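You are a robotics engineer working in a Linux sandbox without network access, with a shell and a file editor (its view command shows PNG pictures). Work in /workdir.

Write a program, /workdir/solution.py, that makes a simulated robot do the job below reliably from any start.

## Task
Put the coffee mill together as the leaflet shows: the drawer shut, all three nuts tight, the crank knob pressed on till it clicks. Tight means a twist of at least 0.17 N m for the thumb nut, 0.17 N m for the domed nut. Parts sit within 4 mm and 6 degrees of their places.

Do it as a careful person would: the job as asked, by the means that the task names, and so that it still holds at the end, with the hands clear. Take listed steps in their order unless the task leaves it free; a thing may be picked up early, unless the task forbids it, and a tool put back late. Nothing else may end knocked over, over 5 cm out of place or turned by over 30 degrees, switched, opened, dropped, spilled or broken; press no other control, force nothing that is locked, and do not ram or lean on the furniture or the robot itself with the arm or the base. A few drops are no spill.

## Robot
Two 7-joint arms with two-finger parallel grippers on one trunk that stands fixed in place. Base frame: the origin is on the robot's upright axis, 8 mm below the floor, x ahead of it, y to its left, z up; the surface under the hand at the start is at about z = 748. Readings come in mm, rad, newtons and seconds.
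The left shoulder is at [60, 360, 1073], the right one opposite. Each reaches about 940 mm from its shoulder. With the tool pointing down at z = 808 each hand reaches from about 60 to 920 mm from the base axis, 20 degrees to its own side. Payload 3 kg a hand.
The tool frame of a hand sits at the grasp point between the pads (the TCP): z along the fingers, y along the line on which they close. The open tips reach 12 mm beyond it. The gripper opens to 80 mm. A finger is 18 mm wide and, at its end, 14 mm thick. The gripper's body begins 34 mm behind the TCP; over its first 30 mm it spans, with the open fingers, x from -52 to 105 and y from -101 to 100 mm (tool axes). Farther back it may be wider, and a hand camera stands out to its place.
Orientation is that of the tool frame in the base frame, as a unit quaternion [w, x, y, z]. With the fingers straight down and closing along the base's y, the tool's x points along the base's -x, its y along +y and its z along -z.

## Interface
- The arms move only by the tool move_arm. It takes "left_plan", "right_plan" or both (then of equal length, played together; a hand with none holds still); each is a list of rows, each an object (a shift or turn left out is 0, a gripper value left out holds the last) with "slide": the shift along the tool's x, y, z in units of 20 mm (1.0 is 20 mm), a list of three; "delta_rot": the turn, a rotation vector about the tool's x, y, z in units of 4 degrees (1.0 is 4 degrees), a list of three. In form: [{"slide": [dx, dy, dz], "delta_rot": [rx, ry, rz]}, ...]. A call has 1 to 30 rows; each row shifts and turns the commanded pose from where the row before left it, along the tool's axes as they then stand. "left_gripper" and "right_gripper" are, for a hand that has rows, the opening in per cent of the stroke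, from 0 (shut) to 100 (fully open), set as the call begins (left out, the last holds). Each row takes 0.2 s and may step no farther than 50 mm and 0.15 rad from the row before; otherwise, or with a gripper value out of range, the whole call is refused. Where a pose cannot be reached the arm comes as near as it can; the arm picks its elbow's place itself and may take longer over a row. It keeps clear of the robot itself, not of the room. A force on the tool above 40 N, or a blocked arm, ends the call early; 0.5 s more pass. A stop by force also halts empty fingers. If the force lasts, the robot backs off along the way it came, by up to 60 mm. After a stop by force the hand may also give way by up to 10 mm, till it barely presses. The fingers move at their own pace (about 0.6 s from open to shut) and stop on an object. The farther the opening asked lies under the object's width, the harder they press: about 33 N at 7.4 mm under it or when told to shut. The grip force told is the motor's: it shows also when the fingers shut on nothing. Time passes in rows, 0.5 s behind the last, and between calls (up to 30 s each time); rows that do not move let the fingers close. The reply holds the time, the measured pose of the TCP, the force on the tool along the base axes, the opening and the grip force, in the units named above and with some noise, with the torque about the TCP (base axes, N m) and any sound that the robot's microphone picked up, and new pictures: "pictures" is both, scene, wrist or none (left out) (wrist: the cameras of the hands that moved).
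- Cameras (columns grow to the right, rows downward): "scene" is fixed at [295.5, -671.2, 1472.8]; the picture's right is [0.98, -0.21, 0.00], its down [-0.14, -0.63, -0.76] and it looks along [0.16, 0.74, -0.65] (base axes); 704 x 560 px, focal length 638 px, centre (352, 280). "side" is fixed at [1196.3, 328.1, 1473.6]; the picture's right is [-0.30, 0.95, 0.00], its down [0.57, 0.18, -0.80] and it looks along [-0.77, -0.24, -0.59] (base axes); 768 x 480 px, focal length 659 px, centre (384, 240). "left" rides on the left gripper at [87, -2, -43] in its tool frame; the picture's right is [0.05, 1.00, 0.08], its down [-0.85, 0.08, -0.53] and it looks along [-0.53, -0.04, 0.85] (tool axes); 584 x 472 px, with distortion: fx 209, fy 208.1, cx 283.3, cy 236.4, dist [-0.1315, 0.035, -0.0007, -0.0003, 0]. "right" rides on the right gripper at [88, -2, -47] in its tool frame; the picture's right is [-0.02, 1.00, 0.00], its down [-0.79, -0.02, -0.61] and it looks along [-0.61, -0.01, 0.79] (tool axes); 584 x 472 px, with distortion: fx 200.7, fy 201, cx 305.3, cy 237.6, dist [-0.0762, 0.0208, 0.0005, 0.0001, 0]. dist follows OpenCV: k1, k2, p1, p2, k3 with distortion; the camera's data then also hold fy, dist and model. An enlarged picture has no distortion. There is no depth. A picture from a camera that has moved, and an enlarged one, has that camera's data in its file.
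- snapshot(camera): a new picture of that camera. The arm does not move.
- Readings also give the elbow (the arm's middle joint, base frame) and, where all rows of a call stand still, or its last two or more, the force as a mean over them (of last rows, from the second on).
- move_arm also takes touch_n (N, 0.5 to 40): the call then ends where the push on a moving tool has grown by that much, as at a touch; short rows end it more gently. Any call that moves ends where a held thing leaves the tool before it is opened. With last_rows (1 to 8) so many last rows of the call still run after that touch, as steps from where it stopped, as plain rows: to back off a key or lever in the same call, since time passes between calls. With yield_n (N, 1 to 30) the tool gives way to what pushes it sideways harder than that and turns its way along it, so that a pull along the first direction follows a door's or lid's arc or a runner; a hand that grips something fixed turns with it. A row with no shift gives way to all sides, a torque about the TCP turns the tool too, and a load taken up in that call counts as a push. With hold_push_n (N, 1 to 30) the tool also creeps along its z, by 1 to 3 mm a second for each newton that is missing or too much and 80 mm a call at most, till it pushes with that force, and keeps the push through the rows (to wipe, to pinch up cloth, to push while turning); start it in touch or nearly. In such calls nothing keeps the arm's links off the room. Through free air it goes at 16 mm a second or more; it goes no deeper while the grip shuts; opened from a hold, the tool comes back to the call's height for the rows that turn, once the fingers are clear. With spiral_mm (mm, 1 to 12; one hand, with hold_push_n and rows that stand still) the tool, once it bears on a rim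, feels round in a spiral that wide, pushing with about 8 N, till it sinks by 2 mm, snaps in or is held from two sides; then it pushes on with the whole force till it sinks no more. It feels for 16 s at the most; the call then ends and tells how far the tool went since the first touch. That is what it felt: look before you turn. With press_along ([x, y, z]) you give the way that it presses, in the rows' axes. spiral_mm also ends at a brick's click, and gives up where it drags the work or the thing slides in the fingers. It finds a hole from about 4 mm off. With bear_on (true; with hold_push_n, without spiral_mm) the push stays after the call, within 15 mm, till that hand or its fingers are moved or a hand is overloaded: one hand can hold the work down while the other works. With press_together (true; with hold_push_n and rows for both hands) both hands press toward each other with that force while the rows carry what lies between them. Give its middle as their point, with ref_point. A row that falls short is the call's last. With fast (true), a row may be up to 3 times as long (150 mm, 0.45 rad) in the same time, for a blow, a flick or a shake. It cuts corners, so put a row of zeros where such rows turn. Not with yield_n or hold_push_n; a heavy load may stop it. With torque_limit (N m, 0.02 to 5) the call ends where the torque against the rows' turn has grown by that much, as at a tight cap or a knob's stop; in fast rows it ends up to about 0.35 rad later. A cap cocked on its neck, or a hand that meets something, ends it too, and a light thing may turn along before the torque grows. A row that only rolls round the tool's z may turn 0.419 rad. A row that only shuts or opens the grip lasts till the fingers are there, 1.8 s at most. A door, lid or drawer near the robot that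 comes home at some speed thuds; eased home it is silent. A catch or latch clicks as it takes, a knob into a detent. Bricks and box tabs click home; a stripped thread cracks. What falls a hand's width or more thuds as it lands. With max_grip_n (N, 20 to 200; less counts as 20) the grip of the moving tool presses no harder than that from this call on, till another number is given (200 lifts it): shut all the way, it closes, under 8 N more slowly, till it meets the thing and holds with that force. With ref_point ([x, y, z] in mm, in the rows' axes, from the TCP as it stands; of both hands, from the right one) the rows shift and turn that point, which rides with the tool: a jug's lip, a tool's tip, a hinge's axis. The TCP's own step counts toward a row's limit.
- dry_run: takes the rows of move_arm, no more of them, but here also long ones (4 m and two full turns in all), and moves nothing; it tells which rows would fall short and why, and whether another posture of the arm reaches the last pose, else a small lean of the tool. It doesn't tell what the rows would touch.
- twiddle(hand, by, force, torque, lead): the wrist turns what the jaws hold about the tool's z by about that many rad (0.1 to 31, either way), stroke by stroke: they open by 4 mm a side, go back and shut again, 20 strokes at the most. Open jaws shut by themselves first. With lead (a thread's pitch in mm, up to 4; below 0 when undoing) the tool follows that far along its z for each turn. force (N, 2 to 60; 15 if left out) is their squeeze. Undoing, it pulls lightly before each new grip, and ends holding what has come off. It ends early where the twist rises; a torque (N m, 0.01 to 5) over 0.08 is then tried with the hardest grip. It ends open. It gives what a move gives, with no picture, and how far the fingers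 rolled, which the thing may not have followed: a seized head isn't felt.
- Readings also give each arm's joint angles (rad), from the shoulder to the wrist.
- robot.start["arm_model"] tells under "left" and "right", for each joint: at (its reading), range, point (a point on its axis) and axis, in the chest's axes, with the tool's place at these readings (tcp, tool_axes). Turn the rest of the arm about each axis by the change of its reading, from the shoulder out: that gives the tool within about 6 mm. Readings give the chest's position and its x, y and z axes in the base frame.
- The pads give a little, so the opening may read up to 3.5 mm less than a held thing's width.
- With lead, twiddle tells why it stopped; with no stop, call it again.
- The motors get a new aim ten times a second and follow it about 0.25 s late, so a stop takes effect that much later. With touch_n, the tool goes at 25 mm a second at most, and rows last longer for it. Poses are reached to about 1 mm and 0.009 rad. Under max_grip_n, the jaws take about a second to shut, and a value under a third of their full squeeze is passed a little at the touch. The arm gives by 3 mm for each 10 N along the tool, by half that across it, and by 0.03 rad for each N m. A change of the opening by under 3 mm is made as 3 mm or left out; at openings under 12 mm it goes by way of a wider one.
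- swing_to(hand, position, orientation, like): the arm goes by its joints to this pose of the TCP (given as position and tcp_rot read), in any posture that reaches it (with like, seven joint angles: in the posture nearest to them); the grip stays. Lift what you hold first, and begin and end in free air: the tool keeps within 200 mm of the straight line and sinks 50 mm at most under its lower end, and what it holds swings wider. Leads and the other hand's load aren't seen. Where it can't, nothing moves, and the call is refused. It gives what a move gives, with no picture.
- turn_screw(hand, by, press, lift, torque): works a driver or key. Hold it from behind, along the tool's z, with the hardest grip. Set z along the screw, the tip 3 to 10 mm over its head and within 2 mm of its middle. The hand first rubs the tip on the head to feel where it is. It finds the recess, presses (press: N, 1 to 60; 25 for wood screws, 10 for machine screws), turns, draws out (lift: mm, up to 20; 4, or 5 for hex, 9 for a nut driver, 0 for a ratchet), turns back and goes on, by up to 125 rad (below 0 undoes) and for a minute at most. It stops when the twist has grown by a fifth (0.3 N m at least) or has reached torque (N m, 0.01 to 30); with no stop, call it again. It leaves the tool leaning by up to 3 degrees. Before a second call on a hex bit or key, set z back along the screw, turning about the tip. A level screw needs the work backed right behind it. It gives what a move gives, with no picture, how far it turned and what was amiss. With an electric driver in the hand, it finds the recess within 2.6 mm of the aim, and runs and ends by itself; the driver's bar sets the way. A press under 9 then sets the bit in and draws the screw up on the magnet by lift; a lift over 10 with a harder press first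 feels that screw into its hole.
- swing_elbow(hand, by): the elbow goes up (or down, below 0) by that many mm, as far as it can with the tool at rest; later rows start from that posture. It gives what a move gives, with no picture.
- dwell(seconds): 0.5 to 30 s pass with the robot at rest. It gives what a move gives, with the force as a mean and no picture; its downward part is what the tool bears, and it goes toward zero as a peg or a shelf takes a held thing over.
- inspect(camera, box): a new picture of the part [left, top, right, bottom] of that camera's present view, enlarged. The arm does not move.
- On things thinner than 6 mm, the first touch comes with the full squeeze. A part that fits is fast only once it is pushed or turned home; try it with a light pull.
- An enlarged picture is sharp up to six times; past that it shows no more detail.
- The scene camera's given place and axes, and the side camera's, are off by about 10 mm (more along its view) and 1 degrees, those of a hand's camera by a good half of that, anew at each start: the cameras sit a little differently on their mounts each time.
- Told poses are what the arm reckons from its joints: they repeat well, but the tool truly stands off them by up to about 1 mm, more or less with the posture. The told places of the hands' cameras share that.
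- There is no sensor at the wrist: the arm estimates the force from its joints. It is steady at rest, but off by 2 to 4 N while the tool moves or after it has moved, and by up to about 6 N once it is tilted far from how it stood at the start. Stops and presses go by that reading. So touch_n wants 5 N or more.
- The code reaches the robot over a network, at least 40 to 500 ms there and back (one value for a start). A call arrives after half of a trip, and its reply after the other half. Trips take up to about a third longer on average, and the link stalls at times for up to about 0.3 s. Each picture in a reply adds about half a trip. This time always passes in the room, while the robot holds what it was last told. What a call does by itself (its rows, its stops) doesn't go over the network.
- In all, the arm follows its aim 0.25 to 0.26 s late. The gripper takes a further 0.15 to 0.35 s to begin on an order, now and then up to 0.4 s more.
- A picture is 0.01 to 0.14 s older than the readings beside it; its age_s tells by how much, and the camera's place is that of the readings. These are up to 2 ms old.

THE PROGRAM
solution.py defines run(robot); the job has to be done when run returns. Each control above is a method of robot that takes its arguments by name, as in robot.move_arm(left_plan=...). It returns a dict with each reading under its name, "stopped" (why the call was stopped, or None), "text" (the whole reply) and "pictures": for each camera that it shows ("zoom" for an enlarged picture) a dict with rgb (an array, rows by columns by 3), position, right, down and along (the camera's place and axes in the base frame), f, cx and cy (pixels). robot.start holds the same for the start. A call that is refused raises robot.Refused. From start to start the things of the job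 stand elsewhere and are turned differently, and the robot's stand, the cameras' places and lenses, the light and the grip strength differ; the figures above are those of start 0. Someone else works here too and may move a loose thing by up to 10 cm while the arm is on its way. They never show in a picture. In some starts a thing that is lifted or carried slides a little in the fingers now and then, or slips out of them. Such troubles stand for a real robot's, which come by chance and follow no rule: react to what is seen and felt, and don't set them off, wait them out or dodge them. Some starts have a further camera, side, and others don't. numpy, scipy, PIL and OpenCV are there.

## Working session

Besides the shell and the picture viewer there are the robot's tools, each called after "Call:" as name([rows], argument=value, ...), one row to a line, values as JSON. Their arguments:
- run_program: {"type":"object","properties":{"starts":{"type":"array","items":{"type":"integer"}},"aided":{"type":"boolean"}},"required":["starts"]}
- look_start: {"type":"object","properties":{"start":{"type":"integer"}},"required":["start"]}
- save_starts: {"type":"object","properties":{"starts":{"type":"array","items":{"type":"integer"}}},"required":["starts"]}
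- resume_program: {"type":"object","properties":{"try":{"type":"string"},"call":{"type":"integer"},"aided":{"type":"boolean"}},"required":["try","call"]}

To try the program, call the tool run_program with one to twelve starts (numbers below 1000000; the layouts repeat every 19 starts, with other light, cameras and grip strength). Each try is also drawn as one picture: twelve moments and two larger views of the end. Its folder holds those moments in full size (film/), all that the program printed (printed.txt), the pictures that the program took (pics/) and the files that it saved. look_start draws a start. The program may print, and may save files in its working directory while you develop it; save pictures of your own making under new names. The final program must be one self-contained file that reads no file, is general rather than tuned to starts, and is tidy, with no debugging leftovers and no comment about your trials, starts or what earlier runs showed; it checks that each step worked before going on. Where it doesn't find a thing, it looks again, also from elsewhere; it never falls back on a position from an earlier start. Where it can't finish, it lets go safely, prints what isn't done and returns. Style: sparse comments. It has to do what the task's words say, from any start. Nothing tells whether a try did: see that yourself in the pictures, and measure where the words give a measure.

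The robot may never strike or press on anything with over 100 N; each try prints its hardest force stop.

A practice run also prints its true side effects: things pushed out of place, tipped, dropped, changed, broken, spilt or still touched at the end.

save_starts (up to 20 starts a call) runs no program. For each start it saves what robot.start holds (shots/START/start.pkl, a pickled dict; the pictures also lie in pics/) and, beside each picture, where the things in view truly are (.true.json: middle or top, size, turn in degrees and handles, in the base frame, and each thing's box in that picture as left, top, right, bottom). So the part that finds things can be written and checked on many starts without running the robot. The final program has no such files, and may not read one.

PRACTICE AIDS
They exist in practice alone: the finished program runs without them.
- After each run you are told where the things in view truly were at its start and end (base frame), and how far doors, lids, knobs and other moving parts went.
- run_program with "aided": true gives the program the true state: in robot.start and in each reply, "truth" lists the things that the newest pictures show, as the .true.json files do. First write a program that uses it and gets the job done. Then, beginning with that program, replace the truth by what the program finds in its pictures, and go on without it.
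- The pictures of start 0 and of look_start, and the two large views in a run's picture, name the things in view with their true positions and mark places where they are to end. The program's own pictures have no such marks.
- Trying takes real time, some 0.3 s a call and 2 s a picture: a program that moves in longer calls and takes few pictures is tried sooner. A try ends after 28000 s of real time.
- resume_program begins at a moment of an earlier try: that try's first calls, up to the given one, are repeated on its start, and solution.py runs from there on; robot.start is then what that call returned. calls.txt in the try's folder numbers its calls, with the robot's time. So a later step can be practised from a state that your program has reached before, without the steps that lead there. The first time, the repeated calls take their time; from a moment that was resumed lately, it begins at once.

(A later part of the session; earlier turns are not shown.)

```bash
cd /workdir && cat src/f_hands.py
```

```text
# ---------------------------------------------------------------- taking and putting down

def pair(picks, places):
    """The cheapest way to take a thing and put it down with one arm and grip."""
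    ways = [(a, b) for b in places for a in picks if a.arm is b.arm and a.grip is b.grip]
    return min(ways, key=lambda way: way[0].cost + way[1].cost, default=None)


def cheapest(holds, count=None):
    return sorted(holds, key=lambda hold: hold.cost)[:count]


def short_of(fitting, way):
    """The part's pose on the case when it has that far still to go."""
    return pose(way * (-EY if fitting.kind == 'drawer' else EZ)) @ fitting.seat


class Handler(Survey):
    def take(self, thing, hold, lift=25.0):
        arm, G = hold.arm, hold.grip.G
        if arm.load is thing:
            return
        print('take', thing.kind, arm.side, round(hold.cost, 1), 'lean', round(angle(-(hold.T @ G)[:3, 2], EZ)), 'open', round(hold.opening - hold.grip.width), now())  #DEV
        thing.T, views = hold.T, []
        over = max(thing.cloud()[:, 2].max() - (thing.T @ G)[2, 3] + TIP + 6, 14)
        self.travel(arm, shift(z=60) @ drawn_back(thing.T @ G, over), hold.opening)
        for margin in (14, 6):
            views.append(arm.look(thing.corners(margin)))
            if not self.recognise(thing, views[-1:], 0.05 * len(views) + thing.leeway):
                raise Trouble(f'the {thing.kind} is not where it was', thing)
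            if not thing.near(hold.T):
                raise Trouble(f'the {thing.kind} lies otherwise than it seemed to')
            thing.T = self.refit(thing, views, [1, 1, 0.5 * (len(views) - 1), 0, 0, 1], 1.2)[0]
            arm.move(drawn_back(thing.T @ G, over), 12)
        floor = min(thing.cloud()[:, 2].min(), self.table + 1) + 1.3
        T = shift(z=max(floor - box_floors(hand_boxes(hold.opening), thing.T @ G).min(), 0)) @ thing.T @ G
        course = between(arm.aim, drawn_back(T, 4), 3) + between(drawn_back(T, 4), T, 1)
        if not arm.follow(course, touch_n=12) and arm.miss(T)[0] > 2:
            raise Trouble(f'the fingers met something by the {thing.kind}', thing)
        arm.home_in(T, tries=2)
        arm.fingers(0)
        print('  width', arm.width, round(hold.grip.width, 1), arm.squeeze, 'z', round(thing.cloud()[:, 2].min() - self.table, 1))  #DEV
        if abs(arm.width - hold.grip.width) > 2.5 or arm.width < 0.5:
            raise Trouble(f'the fingers missed the {thing.kind}', thing)
        arm.load, arm.grip, arm.hold, arm.bias = thing, hold.grip, inv(arm.T) @ thing.T, np.eye(4)
        if np.ptp(thing.mesh.V, axis=0).max() < 45:
            self.gauge_hold(arm)
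        arm.move(shift(z=lift) @ arm.aim, 6)
        if thing.kind == 'drawer' and box_gap(thing.mesh.box(), thing.T, self.case.cloud()) < 10:
            arm.move(pose(20 * unit((thing.middle - self.case.middle) * [1, 1, 0])) @ arm.aim, 6)

    def fit_load(self, arm, view, slip=np.eye(4)):
        rolls, sway = ((0, -4, 4), 2.0) if arm.load.kind == 'hopper' else ((0,), 0.3)
        starts = [arm.T @ slip @ turn(EX, roll) @ arm.hold @ inv(arm.bias) for roll in rolls]
        return best_fit(self.refit(arm.load, [view], (0.8, 0.5, 0.6, sway, 3, 2), 3, T, arm.T) for T in starts)

    def gauge_hold(self, arm):
        """Finds what one view of a small load is off by, while the table still bears it."""
        thing = arm.load
        view = arm.look(thing.corners(6))
        thing.T = self.refit(thing, [view], [1, 1, 0, 0, 0, 2], 2)[0]
        arm.hold = inv(arm.T) @ thing.T
        arm.bias = inv(self.fit_load(arm, view)[0]) @ thing.T
        print('  bias', ps(arm.bias))  #DEV

    def check_hold(self, arm):
        """Finds how the load sits in the fingers."""
        thing = arm.load
        thing.T = arm.T @ arm.hold
        view = arm.look(thing.corners(6))
        T, quality = self.fit_load(arm, view)
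        if quality < SURE_FIT:
            within_pads = np.clip(TIP - 2 - apply(arm.hold, thing.mesh.V)[:, 2].min(), 5, 25)
            slips = [shift(z=z) @ turn(EY, pitch) for z in np.arange(0, within_pads, 4) for pitch in (-24, -10, -4, 0, 4, 10, 24)]
            T, quality = clearly_better(best_fit(self.fit_load(arm, view, slip) for slip in slips), (T, quality))
        print('  inhand', ps(inv(thing.T) @ T @ arm.bias), round(quality, 2), arm.width, 'vs grip', ps(inv(arm.T) @ T @ arm.bias @ arm.grip.G))  #DEV
        if quality < MILL_FIT or not arm.holds_load():
            raise Trouble(f'the {thing.kind} has slipped', thing)
        thing.T = T @ arm.bias
        arm.hold = inv(arm.T) @ thing.T
        if angle(arm.hold[:3, 2], inv(arm.grip.G)[:3, 2]) > 9:
            arm.grip = Grip(inv(arm.hold), arm.grip.width, 0.0, False)
            raise Trouble(f'the {thing.kind} has turned in the fingers')

    def let_go(self, arm, opening):
        arm.load.T, arm.load = arm.T @ arm.hold, None
        arm.fingers(opening)
        arm.aim = arm.T
        arm.move(drawn_back(arm.T, 35), 8)

    def set_down(self, hold):
        arm, thing = hold.arm, hold.arm.load
        T = hold.T @ inv(arm.hold)
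        arm.touch(shift(z=4) @ T, step=4) or arm.touch(shift(z=-2.5) @ T)
        height = arm.T[2, 3] - T[2, 3]
        print('  set down', ps(inv(hold.T) @ arm.T @ arm.hold))  #DEV
        if height > 5 and thing is not self.case:
            raise Trouble(f'something lies where the {thing.kind} was to go')
        self.let_go(arm, hold.opening)
        thing.T = hold.T

    def carry(self, thing, pick, place):
        print('carry', thing.kind, 'to', ps(place.T))  #DEV
        arm = place.arm
        self.take(thing, pick)
        self.travel(arm, shift(z=32) @ place.T @ inv(arm.hold))
        if thing in self.lost:
            arm.touch(shift(z=-4) @ place.T @ inv(arm.hold), step=2)
            self.let_go(arm, place.opening)
            return
        self.check_hold(arm)
        arm.move(shift(z=18) @ place.T @ inv(arm.hold))
        self.set_down(place)
        if all(abs(angle(place.T[:3, 2], EZ) - angle(lie[:3, 2], EZ)) > 2 for lie in self.lies(thing)[0]):
            self.find_again(thing)

    def claimed(self, site, points, margin):
        """Which points are in the way of the case as it goes to the site, and which in the drawer's way there."""
        def within(T, a, y0, y1):
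            x, y, _ = apply(inv(T), points).T / self.scale
            return (np.abs(x) < a + margin) & (y > y0 - margin) & (y < y1 + margin)

        swept = np.zeros(len(points), bool)
        if not self.case.near(site):
            for T in between(self.case.T, site, 30, 0.3):
                swept |= within(T, 74, -66, 66)
        return swept, within(site, 47, -200, 0) | within(site, 118, -310, -70) & (points[:, 2] > self.table + 62)

    def pushers(self, site, cloud, margin=10):
        """The arms that can push the drawer shut."""
        tools = [shift(z=z) @ site @ self.sized(short_of(LEAFLET[0], way) @ AT_DRAWER_KNOB)
                 for way, z in ((66 + margin, 38), (60 + margin, 0), (-margin / 2, 0))]
        arms = [arm for arm in self.arms if all(arm.strain(T) < np.inf and self.reaches(arm, T)
                                                and min(box_gap(*box, cloud) for box in arm.bulk(T, 0)) > margin for T in tools)]
        return sorted(arms, key=lambda arm: arm.strain(tools[1]) + arm.miss(tools[0])[0] / 300)

    def grown(self, site, count=None):
        """Points on the mill as it will stand at the site with so many of its parts, and on all that stays."""
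        parts = [apply(site @ self.sized(f.seat), self.meshes[f.kind].cloud()) for f in LEAFLET[:count]]
        gone = [t for t in self.loose() if t.kind != 'spindle' or len(parts) >= 2]
        return np.vstack([apply(site, self.case.mesh.cloud()), *parts, self.cloud(*self.mill(), *gone)])

    def picks(self, thing):
        held = [Hold(0.0, arm, arm.grip, thing.T, 0.0) for arm in self.arms if arm.load is thing]
        return held or cheapest(self.holds(thing, thing.T))

    def places(self, thing, fitting, site, cloud=None):
        """The holds from which the thing can be fitted."""
        exact = [grip for grip in self.grips[thing.kind] if grip.exact]
        goal, entry = (site @ self.sized(short_of(fitting, way)) for way in (fitting.release, fitting.depth + 10))
        for hold in self.holds(thing, goal, exact, cloud=cloud):
            if self.reaches(hold.arm, entry @ inv(goal) @ hold.T @ hold.grip.G):
                yield hold

    def in_the_way(self, thing, points, margin):
        swept, before = self.claimed(self.site, points, margin)
        return swept if thing.kind == 'drawer' or self.closed else swept | before

    def spots(self, thing, cloud, *teams):
        """Free places on the table that an arm of each team reaches, the handiest first."""
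        grid = np.mgrid[WORKSPACE[0]:WORKSPACE[1]:12, WORKSPACE[2]:WORKSPACE[3]:12].reshape(2, -1).T.astype(float)
        size = np.ptp(thing.mesh.V, axis=0)[:2].min() / 2 + thing.size / 20
        free = cKDTree(cloud[:, :2]).query(grid)[0] - size
        tall = cKDTree(cloud[cloud[:, 2] > self.table + 55, :2]).query(grid)[0]
        cost = 80 / np.clip(free, 1, 60) + 300 / np.clip(tall, 1, 130) + norm(grid - thing.middle[:2], axis=1) / 300
        for arms in teams:
            cost += np.min([((norm(grid - arm.shoulder[:2], axis=1) - 550) / 190) ** 8 for arm in arms], 0)
        usable = (free > 8) & ~self.in_the_way(thing, np.c_[grid, 0 * free], size + 20)
        found = []
        for p in grid[usable][np.argsort(cost[usable])]:
            if cv2.pointPolygonTest(self.ground, p, True) > 30 + 40 * thing.tipped() and all(norm(p - other) > 45 for other in found):
                found.append(p)
        return found[:16]

    def overturn(self, thing, picks):
        """A way to turn a tipped thing as far toward upright as a hand can, for it to fall on from there."""
        cloud = self.cloud(thing)
        spots = {arm: self.spots(thing, cloud, [arm])[:3] for arm in self.arms}
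        ways = [(max(slant(pick.grip) - lean, 0), pick) for pick in picks for lean in (15, 25, 35, 45, 50)]
        if thing.kind == 'drawer':
            ways = [(max(tilt, 90 * (tilt > 35)), pick) for tilt, pick in ways]  # by way of standing on its end
        for tilt, pick in sorted(ways, key=lambda way: way[0] + way[1].cost):
            lie = self.resting(thing, turn(unit(np.cross(EZ, pick.grip.G[:3, 2])), tilt))
            lies = [shift(*spot) @ turn(EZ, yaw) @ lie for spot in spots[pick.arm] for yaw in range(0, 360, 45)]
            places = cheapest(hold for T in lies if box_gap(thing.mesh.box(), T, cloud) > 6
                              for hold in self.holds(thing, T, [pick.grip], [pick.arm], cloud))
            if places:
                return pick, places[0]
        raise Trouble(f'found no way to turn the {thing.kind} over')

    def push(self, thing, way, level, course):
        """Pushes the thing with the shut fingertips, from that level on; tells whether a hand could get at it.

        course: the tips' way from where they meet the thing, as (ahead, up).
        """
        points, cloud = thing.cloud(), self.cloud(thing)
        cloud, points = cloud[norm(cloud - thing.middle, axis=1) < 420], points[points[:, 2] > self.table + level - 3]
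        first = points.mean(0) + way * ((points - points.mean(0)) @ way).min()
        axes = shift(*first[:2], self.table + level) @ turn(EZ, np.degrees(np.arctan2(way[1], way[0])))
        options = []
        for lean, yaw in np.mgrid[-42:43:21, 0:360:90].reshape(2, -1).T:
            tool = shift(-14 if yaw % 180 else -9, -lean / 7) @ turn(EX, lean) @ turn(EZ, yaw) @ DOWN @ shift(z=-TIP)
            tools = [axes @ shift(ahead, 0, up) @ tool for ahead, up in [(-6, 30), (-6, 0), (0, 0), *course]]
            options += [(max(map(arm.strain, tools)), arm, tools) for arm in self.arms]
        for strain, arm, tools in sorted(options, key=lambda option: option[0]):
            if strain < np.inf and all(self.room(arm, T, 0, cloud) > 2 and self.reaches(arm, T) for T in tools):
                print('push', thing.kind, arm.side, ps(thing.T), way, course, now())  #DEV
                self.travel(arm, tools[0], 0)
                arm.follow([T for A, B in zip(tools, tools[1:]) for T in between(A, B, 4)], touch_n=10)
                arm.move(shift(z=40) @ arm.aim, 8)
                thing.T = pose(way * course[-1][0]) @ thing.T
                self.find_again(thing)
                return True
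        return False

    def topple(self, thing):
        """Pushes over a thing that stands on an edge."""
        height = thing.cloud()[:, 2].max() - self.table
        way = unit((0.1 * thing.T[:3, 1] - thing.T[:3, 2]) * [1, 1, 0])
        return self.push(thing, way, height - 7, [(0.5 * height, 0.1 * height), (min(1.5 * height, 55), 0.1 * height)])

    def shove(self, thing):
        """Pushes a thing that the fingers can't get round toward where it has more room."""
        points, tree, moves = thing.cloud()[::5, :2], cKDTree(self.cloud(thing)[:, :2]), []
        for way in circle(1, 0, 24):
            ends = []
            for ahead in range(15, 136, 15):
                gap, T = tree.query(points + ahead * way[:2])[0].mean(), pose(ahead * way) @ thing.T
                if (gap < min(tree.query(points)[0].mean() - 1.5, thing.size / 2)
                        or cv2.pointPolygonTest(self.ground, (thing.middle + ahead * way)[:2], True) < -20):
                    break
                ease = sum(1 for _ in islice(self.holds(thing, T), 4))
                ends.append((ahead / 10 - min(gap, 50) / 2 - 15 * ease, way, ahead))
            moves += sorted(ends, key=lambda end: end[0])[:1]
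        level = np.clip(thing.middle[2] - self.table - 4, 2, 8)
        return any(self.push(thing, way, level, [(ahead / 2, 0), (ahead, 0)]) for _, way, ahead in sorted(moves, key=lambda m: m[0]))

    def detour(self, thing, picks, places):
        """A way to put the thing where it can be taken with a grip that suits its place."""
        if thing.tipped() or thing.kind not in ('knob', 'spindle') and all(slant(h.grip) > 50 for h in picks):
            return self.overturn(thing, picks)
        later = np.vstack([self.cloud(thing, *self.mill()), self.grown(self.site)])
        cloud = np.vstack([later, self.case.cloud()])
        lying = thing.kind in ('knob', 'spindle') and all(slant(h.grip) > 38 for h in picks)
        places = [h for h in places if not lying or slant(h.grip) > 38]
        lie, yaws = self.lies(thing)[0][lying], range(0, 360 if lying else 360 // len(thing.turns()), 30)
        picks, places = ([h for arm in self.arms for h in cheapest((h for h in holds if h.arm is arm), 4)]
                         for holds in (picks, places))
        for spot in self.spots(thing, cloud, {h.arm for h in picks}, {h.arm for h in places}) if picks and places else []:
            ways = []
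            for T in (shift(*spot) @ turn(EZ, yaw) @ lie for yaw in yaws):
                points = apply(T, thing.mesh.cloud())
                if (box_gap(thing.mesh.box(), T, cloud) > 9 and not self.in_the_way(thing, points, 17).any()
                        and (thing.kind != 'spindle' or self.closed or self.pushers(self.site, points))):
                    then = pair([h for b in places for h in self.holds(thing, T, [b.grip], [b.arm], later)], places)
                    first = then and pair(picks, [h for a in picks for h in self.holds(thing, T, [a.grip], [a.arm])])
                    ways += [first + then] if first else []
            if ways:
                return min(ways, key=lambda way: sum(h.cost for h in way))[:2]
        raise Trouble(f'found no way to take the {thing.kind}')

    def put_aside(self, thing, picks):
        fitting = next(f for f in LEAFLET if f.kind == thing.kind)
        places = self.places(thing, fitting, self.site, self.grown(self.site, LEAFLET.index(fitting)))
        self.carry(thing, *self.detour(thing, picks, list(places)))

    def unload(self, but=None):
        for arm in self.arms:
            if arm.load and arm.load is not but:
                self.put_aside(arm.load, self.picks(arm.load))

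    def uncover(self, thing):
        """Clears away what lies on the thing or keeps the fingers from it; gives the ways to take it."""
        picks, tree = self.picks(thing), cKDTree(thing.cloud()[:, :2])
        others = [(tree.query(t.cloud()[:, :2])[0], t) for t in self.loose() if t is not thing]
        others.sort(key=lambda o: (o[1].kind == 'spindle', o[0].min()))
        wanted = cheapest(self.holds(thing, thing.T, cloud=self.cloud(*self.loose())), 1) if not picks else []
        for gaps, other in others if not any(arm.load for arm in self.arms) else []:
            lies_on = (gaps < 2.5).mean() > 0.05 and other.middle[2] > thing.middle[2]
            bars = not picks and any(self.finger_room(h.arm, h.T @ h.grip.G, h.grip.width, other.cloud())[0] < 3 for h in wanted)
            holds = (lies_on or bars) and self.picks(other)
            if holds:
                self.put_aside(other, holds)
                picks = self.picks(thing)
        return picks

    def get_at(self, thing):
        """Does what it takes for the fingers to get round the thing; gives the ways to take it."""
        self.unload(thing)
        for _ in range(4):
            if thing.tipped() and thing.kind in ('drawer', 'bridge', 'lid') and not self.picks(thing) and self.topple(thing):
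                continue
            picks = self.uncover(thing)
            if picks:
                return picks
            if not self.shove(thing):
                break
        raise Trouble(f'found no way to get at the {thing.kind}', thing)

    def next_part(self, fitting):
        loads = [arm.load for arm in self.arms]
        return max((t for t in self.loose() if t.kind == fitting.kind), key=lambda t: (t in loads, t.middle[2] > self.table + 90))

    def fetch(self, thing, fitting):
        """Takes the thing with a grip from which it can be fitted."""
        for _ in range(6):
            picks, places = self.get_at(thing), list(self.places(thing, fitting, self.case.T))
            way = pair(picks, places)
            if way:
                self.take(thing, way[0])
                return way[1]
            self.carry(thing, *self.detour(thing, picks, places))
        raise Trouble(f'found no way to take the {thing.kind}')
```

```bash
cd /workdir && cat src/e_survey.py
```

```text
# ---------------------------------------------------------------- finding things

MILL_FIT, GOOD_FIT, SURE_FIT = 0.34, 0.42, 0.5
LEVEL, PROPPED = [3, 3, 0.05, 0, 0, 5], [3, 3, 4, 5, 5, 5]
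WORKSPACE = (240, 960, -560, 720)
LARGEST_FIRST = ['drawer', 'hopper', 'bridge', 'rest', 'crank', 'lid', 'lid', 'ring', 'holder', 'spindle', 'setting ring',
                 'knob', 'sleeve', 'domed nut', 'thumb nut', 'thumb nut']

# T: the pose at which the mesh meets this one view; pads: whether it is the mesh of the hand's own pads
Sighting = namedtuple('Sighting', 'arm view mesh T pads')


def around(point, reach):
    return point[0] - reach, point[0] + reach, point[1] - reach, point[1] + reach


def showing(maps, point):
    return [m.view for m in maps if m.view.inside(m.view.project(point))]


def covered(maps, things):
    return [edges.covered([thing.solid for thing in things]) for edges in maps]


class Survey(Bench):
    def scan(self, arm):
        """Six enlarged pictures that cover the table under and before the hand."""
        eye = (arm.T @ arm.camera)[:3, 3]
        ground = shift(*eye[:2], self.table) @ turn(EZ, lean_and_yaw(arm.T)[1])
        return arm, [arm.look(apply(ground, oblong(*ahead, *aside, 0) * (eye[2] - self.table)))
                     for ahead in ((-0.22, 0.26), (0.2, 0.76), (0.7, 1.5)) for aside in ((-0.56, 0.03), (-0.03, 0.56))]

    def edge_map(self, arm, tiles):
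        tiles = [arm.view(*tile.source) for tile in tiles]
        ground = shift(*tiles[0].eye[:2], self.table) @ turn(EZ, lean_and_yaw(tiles[0].source[1])[1])
        return EdgeMap(mosaic(tiles, apply(ground, oblong(-0.28, 1.5, -0.66, 0.66, 0) * (tiles[0].eye[2] - self.table))))

    def fit_case(self, T, edges, reach):
        """The case near T in one view, whatever its scale and the camera's errors make its height seem."""
        mesh, stances = case_mesh(), [pose((0, 0, self.table + z), T) @ turn(EZ, yaw) for z in range(-30, 41, 10) for yaw in (-3, 0, 3)]
        score, T = (search(mesh, stances, [edges], around(T[:3, 3], reach), 3, 1) or [(0.0, T)])[0]
        return (*fit(mesh, T, [edges.view], [5, 5, 10, 0.5, 0.5, 3], 4), score)

    def spot_case(self, maps):
        stances, best = [shift(z=self.table + z) @ turn(EZ, yaw) for z in (-12, 16) for yaw in np.arange(0, 180, 4.5)], (0.0, None)
        for edges in maps:
            for _, T in search(case_mesh(), stances, [edges], WORKSPACE, 5, 3):
                T, quality, score = self.fit_case(T, edges, 45)
                print('   case?', round(score, 2), round(quality, 2), T[:3, 3])  #DEV
                if min(quality, score) > GOOD_FIT and quality + score > best[0]:
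                    best = quality + score, shift(*T[:2, 3], self.table) @ turn(EZ, yaw_of(T))
        return best[1]

    def sight_case(self, arm, view):
        edges = EdgeMap(mosaic([view], apply(self.case.T, oblong(-200, 200, -200, 200, 0)), 450))
        mesh, T = case_mesh(), self.fit_case(self.case.T, edges, 90)[0]
        return Sighting(arm, view, mesh, fit(mesh, T, [view], [3, 3, 5, 0.5, 0.5, 1], 2)[0], False)

    def sight_pads(self, arm, view):
        mesh, (_, tool) = pads_mesh(view.source[2]), view.blockers.pop()
        fits = [fit(mesh, tool @ shift(z=z), [view], [1, 1, 2, 0, 0, 0.5], 2, axes=tool) for z in range(-15, 16, 3)]
        return Sighting(arm, view, mesh, best_fit(fits)[0], True)

    def calibrate(self, sightings):
        """Finds the mill's scale, the case's pose and what each arm's told poses are off by, so that all sightings agree."""
        matches = [Match(s.mesh, s.T, s.view, s.view.blockers, 3.0) for s in sightings]
        eyes = [camera_pose(s.view.source[0]) for s in sightings]
        prior = np.r_[30, 30, 30, 5, 3, [4, 4, 9, 0.8, 0.8, 0.8, 0.5, 0.5, 0.6, 0.5, 0.5] * 2]

        def state(x):
            errors = {arm: (pose(d[6:9]), shift(*d[9:]), nudge(np.eye(4), d)) for arm, d in zip(self.arms, x[5:].reshape(2, -1))}
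            return nudge(self.case.T, np.r_[x[:3], 0, 0, x[3]]), 1 + x[4] / 100, errors

        def place(x):
            case, scale, errors = state(x)
            out = []
            for s, match, eye in zip(sightings, matches, eyes):
                drift, offset, mount = errors[s.arm]
                points = apply(drift @ s.view.source[1] @ offset, match.points) if s.pads else apply(case, match.points * scale)
                out.append(match.across(s.view.project(points, drift @ eye @ mount)))
            return out

        x = settle(matches, place, np.zeros(len(prior)), prior, [200, 60, 15, 4, 2, 1.3, 1.0])
        quality = [match.pull(at, 1.2)[1].mean() for match, at in zip(matches, place(x))]
        print('calib', x[4], x[5:16], x[16:], np.array(quality))  #DEV
        if sorted(quality)[1] < GOOD_FIT:
            raise Trouble('the views of the case do not agree')
        self.case.T, scale, errors = state(x)
        self.table = self.case.T[2, 3]
        self.set_scale(scale)
        for arm in self.arms:
            arm.drift, arm.offset, arm.mount = errors[arm]

    def measure_up(self):
        """Looks at the case and at the pads with both hands and calibrates by them; gives a scan from over the case."""
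        sightings, scans = [], []
        for arm in sorted(self.arms, key=lambda arm: -norm(arm.shoulder - self.case.middle)):
            way = (self.case.middle - arm.shoulder)[:2]
            places = [[*(arm.shoulder[:2] + unit(way) * r), 0] for r in np.arange(np.clip(norm(way), 400, 680), 330, -20)]
            x, y, _ = next((p for p in places if self.berth(self.other(arm), p) is not None), places[-1])
            for yaw, height in ((-75, 285), (0, 285), (75, 285), (0, 410)):
                self.travel(arm, tool_pose((x, y, self.table + height), arm.bearing((x, y)) + yaw), 80)
                view = arm.look(apply(self.case.T, lathe((110, 0), (105, 95), (70, 170)).V))
                sightings.append(self.sight_case(arm, view))
            scans.append(self.scan(arm))
        self.calibrate(sightings)
        for arm in self.arms:
            for opening, y0, y1 in ((80, 36, 54), (80, -54, -36), (24, -25, 25)):
                arm.fingers(opening)
                sightings.append(self.sight_pads(arm, arm.look(apply(arm.T, block(-11, 11, y0, y1, -13, 20).V))))
        self.calibrate(sightings)
        return scans

    def vantage(self, points, places, but=None):
        """Takes a free hand to one of the places, turned so that its camera sees the points; tells which."""
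        cloud, solids, options = self.cloud(), self.solids(points.mean(0), but), []
        for arm in (arm for arm in self.arms if not arm.load):
            handy = (*(arm.shoulder[:2] + [430, 0]), self.table + 360)
            for k, p in enumerate([*places, *np.linspace(places[-1], handy, 4)[1:]]):
                for twist in range(-120, 121, 40):
                    T = arm.drawn_in(tool_pose(p, arm.easy_yaw(p) + twist), 50)
                    x, y, z = apply(inv(T @ arm.camera), points).T
                    seen = (np.abs(x) < z) & (y > -0.9 * z) & (y < 0.38 * z) & ~hidden(points, (T @ arm.camera)[:3, 3], solids)
                    remote = 0.5 * k ** 0.7 + 4 * (k >= len(places)) + norm(T[:3, 3] - p) / 100
                    options.append((arm.strain(T) - 10 * seen.mean() + remote + arm.miss(T)[0] / 800, arm, T))
        for cost, arm, T in sorted(options, key=lambda option: option[0]):
            if cost < np.inf and self.room(arm, T, 80, cloud) > 22 and self.reaches(arm, T):
                self.travel(arm, T, 80)
                return arm
        raise Trouble('found no place to look from')

    def find_front(self):
        """Turns the case's model so that its front is the side with the bright plate."""
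        x, z = np.mgrid[-38:39:2, 65:72:2].reshape(2, -1)
        places = [(aside, *place) for place in ((-130, 250), (-170, 320), (-90, 210)) for aside in (0, -100, 100)]
        for T in sorted((self.case.T, self.case.T @ turn(EZ, 180)), key=lambda T: -T[0, 1]):
            strip = apply(T, np.c_[x, 0 * x - CASE_FRONT - 0.3, z] * self.scale)
            view = self.vantage(strip + 3 * EZ, apply(T, places)).look(self.case.corners())
            pixels = view.project(strip)
            if (view.inside(pixels) & ~hidden(strip + EZ, view.eye, self.solids(strip[0]) + view.blockers)).mean() > 0.7:
                light = sample(view.rgb, pixels)[:, :2].mean(1) + 5
                ratio = np.percentile(light[np.abs(x) < 21], 65) / np.percentile(light[np.abs(x) > 27], 65)
                print('front', round(ratio, 2), apply(inv(T), view.eye))  #DEV
                self.case.T = T if ratio > 1.3 else T @ turn(EZ, 180)
                return
        raise Trouble('neither the front nor the back of the case can be seen')

    def resting(self, thing, tilt, height=0.0):
        """The pose of a thing that lies on the table with that tilt, its middle over the base's origin."""
        x, y, _ = apply(tilt, thing.mesh.corners().mean(0))
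        return shift(-x, -y, self.table + height - apply(tilt, thing.mesh.V)[:, 2].min()) @ tilt

    def lies(self, thing):
        """The usual ways for a thing to lie, and the others."""
        upright = [self.resting(thing, np.eye(4), z) for z in (0, REST_TOP)]
        tipped = [self.resting(thing, tilt) for tilt in TIPPED.get(thing.kind, [])]
        if thing.kind in ('knob', 'holder') or thing.kind == 'spindle' and self.ground is not None:
            return upright[:1] + tipped[:1], tipped[1:]
        return upright if thing.kind == 'bridge' else upright[:1], tipped

    def candidates(self, thing, maps, area, lies):
        """Where the thing may be, as (pose, quality), if it lies in one of the given ways."""
        mesh, stances, found = thing.mesh, [], []
        step = np.clip(np.ptp(mesh.V, axis=0)[:2].min() / 12, 2, 4).round()
        for T in lies:
            n = TURNS.get(thing.kind, ROUND) if abs(T[2, 2]) > 0.999 else 1
            radius = norm(apply(T, mesh.V)[:, :2], axis=1).max()
            yaws = [0] if n == ROUND else np.arange(0, 360 / n, np.degrees(1.6 * step / radius))
            stances += [turn(EZ, yaw) @ T for yaw in yaws]
        for _, T in search(mesh, stances, maps, area, step, 8) if stances else []:
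            views = showing(maps, apply(T, mesh.corners().mean(0)))
            found += [self.judge(thing, T, views, [3, 3, 0.3, 0, 0, 6], 4)] if views else []
        return sorted(found, key=lambda f: -f[1])

    def judge(self, thing, T, views, prior, reach):
        """The pose of a thing near T, and how much what lies there looks like it."""
        T, quality = self.refit(thing, views, prior, reach, T)
        points = apply(T, thing.mesh.cloud()[::3])
        others, colours = self.solids(points.mean(0), thing), [np.zeros((1, 3))]
        for view in views:
            pixels = view.project(points[~hidden(points, view.eye, others + view.blockers)])
            colours.append(sample(view.rgb, pixels[view.inside(pixels)]))
        r, g, b = np.log(np.median(np.vstack(colours), axis=0) + 8.0)
        colour = np.array([r - g, g - b, (r + g + b) / 3])
        off_colour = norm(colour - np.clip(colour, *STUFF.get(thing.kind, WOOD)))
        overlap = [t.encloses(points).mean() - 0.4 * (t.kind != 'leaflet') for t in self.things
                   if t is not thing and t.size < 2.5 * thing.size or t.kind == 'leaflet']
        unseen = 1 - max(map(len, colours)) / len(points)
        sunk = self.table - points[:, 2].min()
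        doubts = [min(0.4 * off_colour, 0.2), 0.5 * max(overlap, default=0), unseen - 0.55, 0.1 * (sunk - 1.2)]
        return T, quality - np.maximum(doubts, 0).sum()

    def recognise(self, thing, views, leeway=0.0):
        """Corrects a loose thing's pose by close views; tells whether it is there."""
        T, quality = self.judge(thing, thing.T, views, LEVEL, 5)
        reverse, inverse = (pose(thing.middle) @ turn(axis, 180) @ pose(-thing.middle) @ thing.T for axis in (EZ, EX))
        if thing.kind == 'thumb nut':
            T, quality = clearly_better(self.judge(thing, inverse, views, LEVEL, 5), (T, quality))
        if thing.kind == 'setting ring':
            hole = square_hole().scaled(self.scale)
            yaw = max((0, -30, 30), key=lambda yaw: fit(hole, T @ turn(EZ, yaw), views, [0.3, 0.3, 0, 0, 0, 1], 0.6)[1])
            T, quality = self.judge(thing, T @ turn(EZ, yaw), views, LEVEL, 2)
        if quality < 0.6:
            starts = (reverse, LEVEL), (thing.T, PROPPED), (shift(z=4) @ thing.T, PROPPED)
            T, quality = clearly_better(best_fit(self.judge(thing, P, views, prior, 4) for P, prior in starts), (T, quality))
        rival = 0.0
        if thing.kind in LOOK_ALIKE and T[2, 2] > -0.9:
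            own, rival = (fit(self.meshes[kind], T, views, LEVEL, 3)[1] for kind in (thing.kind, LOOK_ALIKE[thing.kind]))
            rival -= own
        print('  see', thing.kind, ps(T), round(quality, 2), round(rival, 2))  #DEV
        if quality + leeway < (GOOD_FIT if thing.kind in STUFF else MILL_FIT) or rival > 0:
            return False
        thing.T = T
        return True

    def look_at(self, thing):
        x, y, z = thing.middle
        arm = self.vantage(thing.corners(), [(x, y, z + h) for h in (130, 220, 310)], thing)
        return arm.look(thing.corners(15))

    def look_closer(self, thing, starts):
        """Looks from near at where the thing seems to be, trying every way that it may lie there."""
        views, level = [self.look_at(thing)], shift(z=thing.cloud()[:, 2].min() - self.table)
        found = [self.judge(thing, T, views, LEVEL, 5) for T in starts]
        if best_fit(found)[1] < 0.6:
            maps = [EdgeMap(mosaic(views, thing.corners(25)))]
            for lie in sum(self.lies(thing), []):
                found += [self.judge(thing, T, views, LEVEL, 3)
                          for T, _ in self.candidates(thing, maps, around(thing.middle, 80), [level @ lie])[:2]]
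        found.sort(key=lambda f: -f[1])
        thing.T = clearly_better(best_fit(self.judge(thing, T, views, PROPPED, 4) for T, _ in found[:4]), found[0])[0]
        return self.recognise(thing, views)

    def single_out(self, thing, found):
        """Takes the best of the candidates if it is plainly the thing; else looks at them more closely."""
        def apart(A, B):
            return min(norm(apply(A @ S - B, thing.mesh.corners()), axis=1).max() for S in thing.turns()) > 16

        found = sorted(found, key=lambda f: -f[1])
        found = [f for k, f in enumerate(found) if f[1] > 0.27 and all(apart(f[0], T) for T, _ in found[:k])]
        print(' find', thing.kind, [(f[0][:2, 3].round().tolist(), round(float(f[1]), 2)) for f in found[:3]])  #DEV
        if not found or thing.kind not in self.grips and found[0][1] < 0.3:
            return False
        before, (thing.T, quality) = thing.T, found[0]
        wanted = LARGEST_FIRST.count(thing.kind) - sum(t.kind == thing.kind for t in self.things)
        sure = quality > SURE_FIT and sum(q > quality - 0.05 for _, q in found) <= wanted and thing.kind != 'domed nut'
        if sure or thing.kind not in self.grips:
            return True
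        places = np.array([apply(T, thing.mesh.corners().mean(0)) for T, _ in found])
        alike = norm(places - places[:, None], axis=2) < 20
        for k in [k for k in range(len(found)) if not alike[k, :k].any()][:6]:
            thing.T = found[k][0]
            if self.look_closer(thing, [found[j][0] for j in np.flatnonzero(alike[k])]):
                return True
        thing.T = before
        return False

    def find_leaflet(self, maps):
        stances = [shift(z=self.table) @ turn(EZ, yaw) for yaw in np.arange(-125, -55, 2.5)]
        views, found = [m.view for m in maps], []
        for width in range(380, 470, 11):
            bars, solid = leaflet_meshes(width)
            rim = bars[0] + bars[1] + bars[2]
            for _, T in search(rim, stances, maps, (620, 940, -360, 600), 5, 2):
                T = fit(rim, T, views, [5, 5, 1, 0, 0, 2], 6, [self.case.solid])[0]
                quality = np.mean([fit(bar, T, views, [3, 1, 0, 0, 0, 0], 3, [self.case.solid], T)[1] for bar in bars])
                found.append((quality, Thing('leaflet', solid, T)))
        quality, leaflet = max(found, key=lambda f: f[0], default=(0, None))
        print('leaflet', round(quality, 2), leaflet and leaflet.middle)  #DEV
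        self.things += [leaflet] if quality > 0.25 else []

    def find_parts(self, maps):
        self.find_leaflet(covered(maps, self.things))
        missing = []
        for kind in LARGEST_FIRST:
            thing = Thing(kind, self.meshes[kind], np.eye(4))
            found = self.candidates(thing, covered(maps, self.things), WORKSPACE, self.lies(thing)[0])
            (self.things if self.single_out(thing, found) else missing).append(thing)
        for thing in missing:
            if thing.kind in self.grips:
                self.find_anywhere(thing)
                self.things.append(thing)

    def sweep(self, x, height):
        """Scans from three places across the table."""
        scans = []
        for y in self.middle + np.array([-350, 0, 350]):
            arm = min(self.arms, key=lambda arm: abs(arm.shoulder[1] - y))
            self.travel(arm, tool_pose((x, y, self.table + height), 0), None if arm.load else 80)
            scans.append(self.scan(arm))
        return scans

    def find_anywhere(self, thing):
        for x, height in ((420, 390), (620, 390)):
            if self.find_in(thing, self.sweep(x, height), WORKSPACE):
                return
        raise Trouble(f'the {thing.kind} is nowhere to be seen')

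    def check_others(self, thing, maps):
        """Follows up the loose parts that a falling or shifted thing has knocked aside."""
        for other in (t for t in self.loose() if t not in (thing, *(arm.load for arm in self.arms)) and t.size > thing.size / 4):
            views = showing(maps, other.middle)
            if views and self.judge(other, other.T, views, LEVEL, 2)[1] < GOOD_FIT:
                rest = covered(maps, [t for t in self.things if t not in (thing, other)])
                found = self.candidates(other, rest, around(other.middle, 80), sum(self.lies(other), []))
                print('  other', other.kind, [(ps(T), round(q, 2)) for T, q in found[:1]])  #DEV
                other.T = found[0][0] if found and found[0][1] > SURE_FIT else other.T

    def find_in(self, thing, scans, area):
        """Seeks the thing on the bare table, then before, in and on the other things."""
        maps, lies = [self.edge_map(*scan) for scan in scans], sum(self.lies(thing), [])
        self.check_others(thing, maps)
        others = [t for t in self.things if t is not thing]
        bare = covered(maps, others)
        if self.single_out(thing, [f for lie in lies for f in self.candidates(thing, bare, area, [lie])]):
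            return True
        maps = covered(maps, [t for t in others if t.size < 1.2 * thing.size or t.kind == 'leaflet'])
        found = self.candidates(thing, maps, area, lies)
        for other in (t for t in others if t.kind in PERCHES and showing(maps, t.middle)):
            level = shift(z=other.T[2, 3] + PERCHES[other.kind] * self.scale - self.table)
            found += [(T, quality) for T, quality in self.candidates(thing, maps, around(other.middle, 80), level @ lies)
                      if box_gap(other.mesh.box(), other.T, apply(T, thing.mesh.V)) < 1]
        return self.single_out(thing, [f for f in found if f[1] > GOOD_FIT])

    def find_again(self, thing):
        self.roomy, (x, y, _) = False, thing.middle
        arm = self.vantage(oblong(*around((x, y), 90), self.table + 20), [(x, y, self.table + 360)], thing)
        scan, area = self.scan(arm), around((x, y), 160)
        if thing is self.case:
            stances = [pose((0, 0, thing.T[2, 3]), thing.T) @ turn(EZ, yaw) for yaw in range(-88, 89, 4)]
            for _, T in search(self.mill_mesh(), stances, [self.edge_map(*scan)], area, 4, 1):
                self.shift_mill(T)
            self.sight_mill([arm.look(thing.corners(30))], 6)
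            return
        T, quality = self.find_on_mill(thing)
        if quality > SURE_FIT or not self.find_in(thing, [scan], area):
            thing.T = T
            if quality < GOOD_FIT:
                self.find_anywhere(thing)
        thing.guesses = []

    def find_on_mill(self, thing):
        starts = [self.case.T @ T for T in thing.guesses]
        if not starts:
            return thing.T, 0.0
        thing.T = starts[len(starts) // 2]
        views = [self.look_at(thing)]
        T, quality = best_fit(self.refit(thing, views, PROPPED, 4, T) for T in starts)
        print('  on mill?', ps(inv(self.case.T) @ T), round(quality, 2))  #DEV
        return T, quality

    def sight_mill(self, views, reach=2.0, moves=(np.eye(4),), least=0.0):
        """Corrects the pose of the mill as a whole, if the views show it off by at least that much."""
        mesh, prior = self.mill_mesh(), [reach, reach, 0.5, 0, 0, reach / 2]
        start = pose((*self.case.T[:2, 3], self.table), self.case.T)
        T, quality = best_fit(fit(mesh, start @ move, views, prior, reach) for move in moves)
        if quality < SURE_FIT and reach > 2:
            moves = [shift(x, y) @ turn(EZ, yaw) for x, y, _ in circle(6, 0, 6) for yaw in (-3, 3)]
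            T, quality = clearly_better(best_fit(fit(mesh, start @ move, views, prior, reach) for move in moves), (T, quality))
        print('  mill', ps(inv(self.case.T) @ T), round(quality, 2))  #DEV
        if quality + self.case.leeway < MILL_FIT:
            raise Trouble('the mill is not where it was', self.case)
        if not self.case.near(T, least):
            self.shift_mill(T)

    def survey(self):
        for arm in self.arms:
            arm.move(shift(z=max(self.table + 360 - arm.T[2, 3], 1)) @ arm.T, rest=0)
        self.things, scans = [], []
        for x in (395, 560):
            scans += self.sweep(x, 408)
            T = self.spot_case([self.edge_map(*scan) for scan in scans[-3:]])
            if T is not None:
                break
        else:
            raise Trouble('the case is nowhere to be seen')
        self.case = Thing('case', self.meshes['case'], T)
        self.things, self.middle = [self.case], T[1, 3] - 50
        scans += self.measure_up()
        self.find_parts([self.edge_map(*scan) for scan in scans])
        self.find_front()
        self.ground = cv2.convexHull(np.float32(self.cloud()[:, :2]))
```

```bash
cd /workdir && ls runs/053_start130 runs/053_start130/film; ls runs/053_start130/pics | tail -60 | tr '\n' ' '; grep -n "passed its limit" runs/053_start130/calls.txt | cut -c1-250 | head; wc -l runs/053_start130/calls.txt; head -c 1200 runs/053_start130/calls.txt; cat dev/pp.py
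```

```text
runs/053_start130:
calls.txt
film
film.png
pics
printed.txt
solution.py

runs/053_start130/film:
00_0s.png
01_39s.png
02_67s.png
03_184s.png
04_264s.png
05_402s.png
06_499s.png
07_689s.png
08_949s.png
09_1231s.png
10_1365s.png
11_1566s.png
640_zoom.json 640_zoom.png 641_zoom.json 641_zoom.png 645_zoom.json 645_zoom.png 647_zoom.json 647_zoom.png 655_zoom.json 655_zoom.png 656_zoom.json 656_zoom.png 657_zoom.json 657_zoom.png 659_zoom.json 659_zoom.png 660_zoom.json 660_zoom.png 668_zoom.json 668_zoom.png 670_zoom.json 670_zoom.png 671_zoom.json 671_zoom.png 676_zoom.json 676_zoom.png 688_zoom.json 688_zoom.png 696_zoom.json 696_zoom.png 703_zoom.json 703_zoom.png 710_zoom.json 710_zoom.png 728_zoom.json 728_zoom.png 735_zoom.json 735_zoom.png 737_zoom.json 737_zoom.png 743_zoom.json 743_zoom.png 747_zoom.json 747_zoom.png 754_zoom.json 754_zoom.png 756_zoom.json 756_zoom.png 761_zoom.json 761_zoom.png 765_zoom.json 765_zoom.png 766_zoom.json 766_zoom.png 767_zoom.json 767_zoom.png 769_zoom.json 769_zoom.png 775_zoom.json 775_zoom.png 729 runs/053_start130/calls.txt
1 1.3 s move_arm
2 2.3 s move_arm
3 4.0 s move_arm
4 6.2 s move_arm
5 6.6 s inspect
6 7.0 s inspect
7 7.5 s inspect
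8 8.0 s inspect
9 8.4 s inspect
10 8.9 s inspect
11 11.1 s move_arm
12 13.7 s move_arm
13 14.0 s inspect
14 14.5 s inspect
15 15.0 s inspect
16 15.4 s inspect
17 15.9 s inspect
18 16.3 s inspect
19 19.7 s move_arm
20 20.0 s inspect
21 20.5 s inspect
22 21.0 s inspect
23 21.4 s inspect
24 21.9 s inspect
25 22.4 s inspect
26 26.4 s move_arm
27 31.1 s move_arm
28 31.4 s inspect
29 35.0 s move_arm
30 35.3 s inspect
31 38.6 s move_arm
32 38.9 s inspect
33 42.5 s move_arm
34 42.8 s inspect
35 43.4 s inspect
36 43.9 s inspect
37 44.3 s inspect
38 44.8 s inspect
39 45.3 s inspect
40 45.9 s inspect
41 50.7 s move_arm
42 55.0 s move_arm
43 55.4 s inspect
44 58.9 s move_arm
45 59.2 s inspect
46 62.7 s move_arm
47 63.0 s inspect
48 66.5 s move_arm
49 66.8 s inspect
50 67.4 s inspect
51 67.9 s inspect
52 68.3 s inspect
53 68.8 s inspect
54 69.3 s inspect
55 69.7 s inspect
56 71.2 s move_arm
57 71.5 s inspect
58 73.3 s move_arm
59 73.6 s inspect
60 76.1 s move_arm
61 76.5 s inspect
62 78.3 s move_arm
63 78.6 s inspect
64 80.3 s move_arm
65 80.7 s inspect
66 82.9 s move_arm
67 83.2 import sys,glob,os,cv2
sys.path.insert(0,'/workdir/dev'); from mont import mont
# pp.py cols width run_start:call,call ... raw pictures
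if os.path.exists('/workdir/v/a.png'): os.remove('/workdir/v/a.png')
ims=[]
for a in sys.argv[3:]:
    d,ns=a.split(':'); r,s=d.split('_'); D=f'/workdir/runs/{r}_start{s}'
    calls=[int(l.split()[0]) for l in open(D+'/calls.txt') if 'inspect' in l]; pics=dict(zip(calls,sorted(glob.glob(D+'/pics/*zoom.png'),key=lambda f:int(os.path.basename(f).split('_')[0]))))
    for n in ns.split(','):
        n=int(n)
        while n not in pics: n-=1
        im=cv2.imread(pics[n])[::-1,::-1].copy(); cv2.putText(im,f'{d}:{n}',(4,20),0,.7,(0,0,255),2); ims.append(im)
mont(ims,int(sys.argv[1]),'/workdir/v/a.png',int(sys.argv[2]))
```

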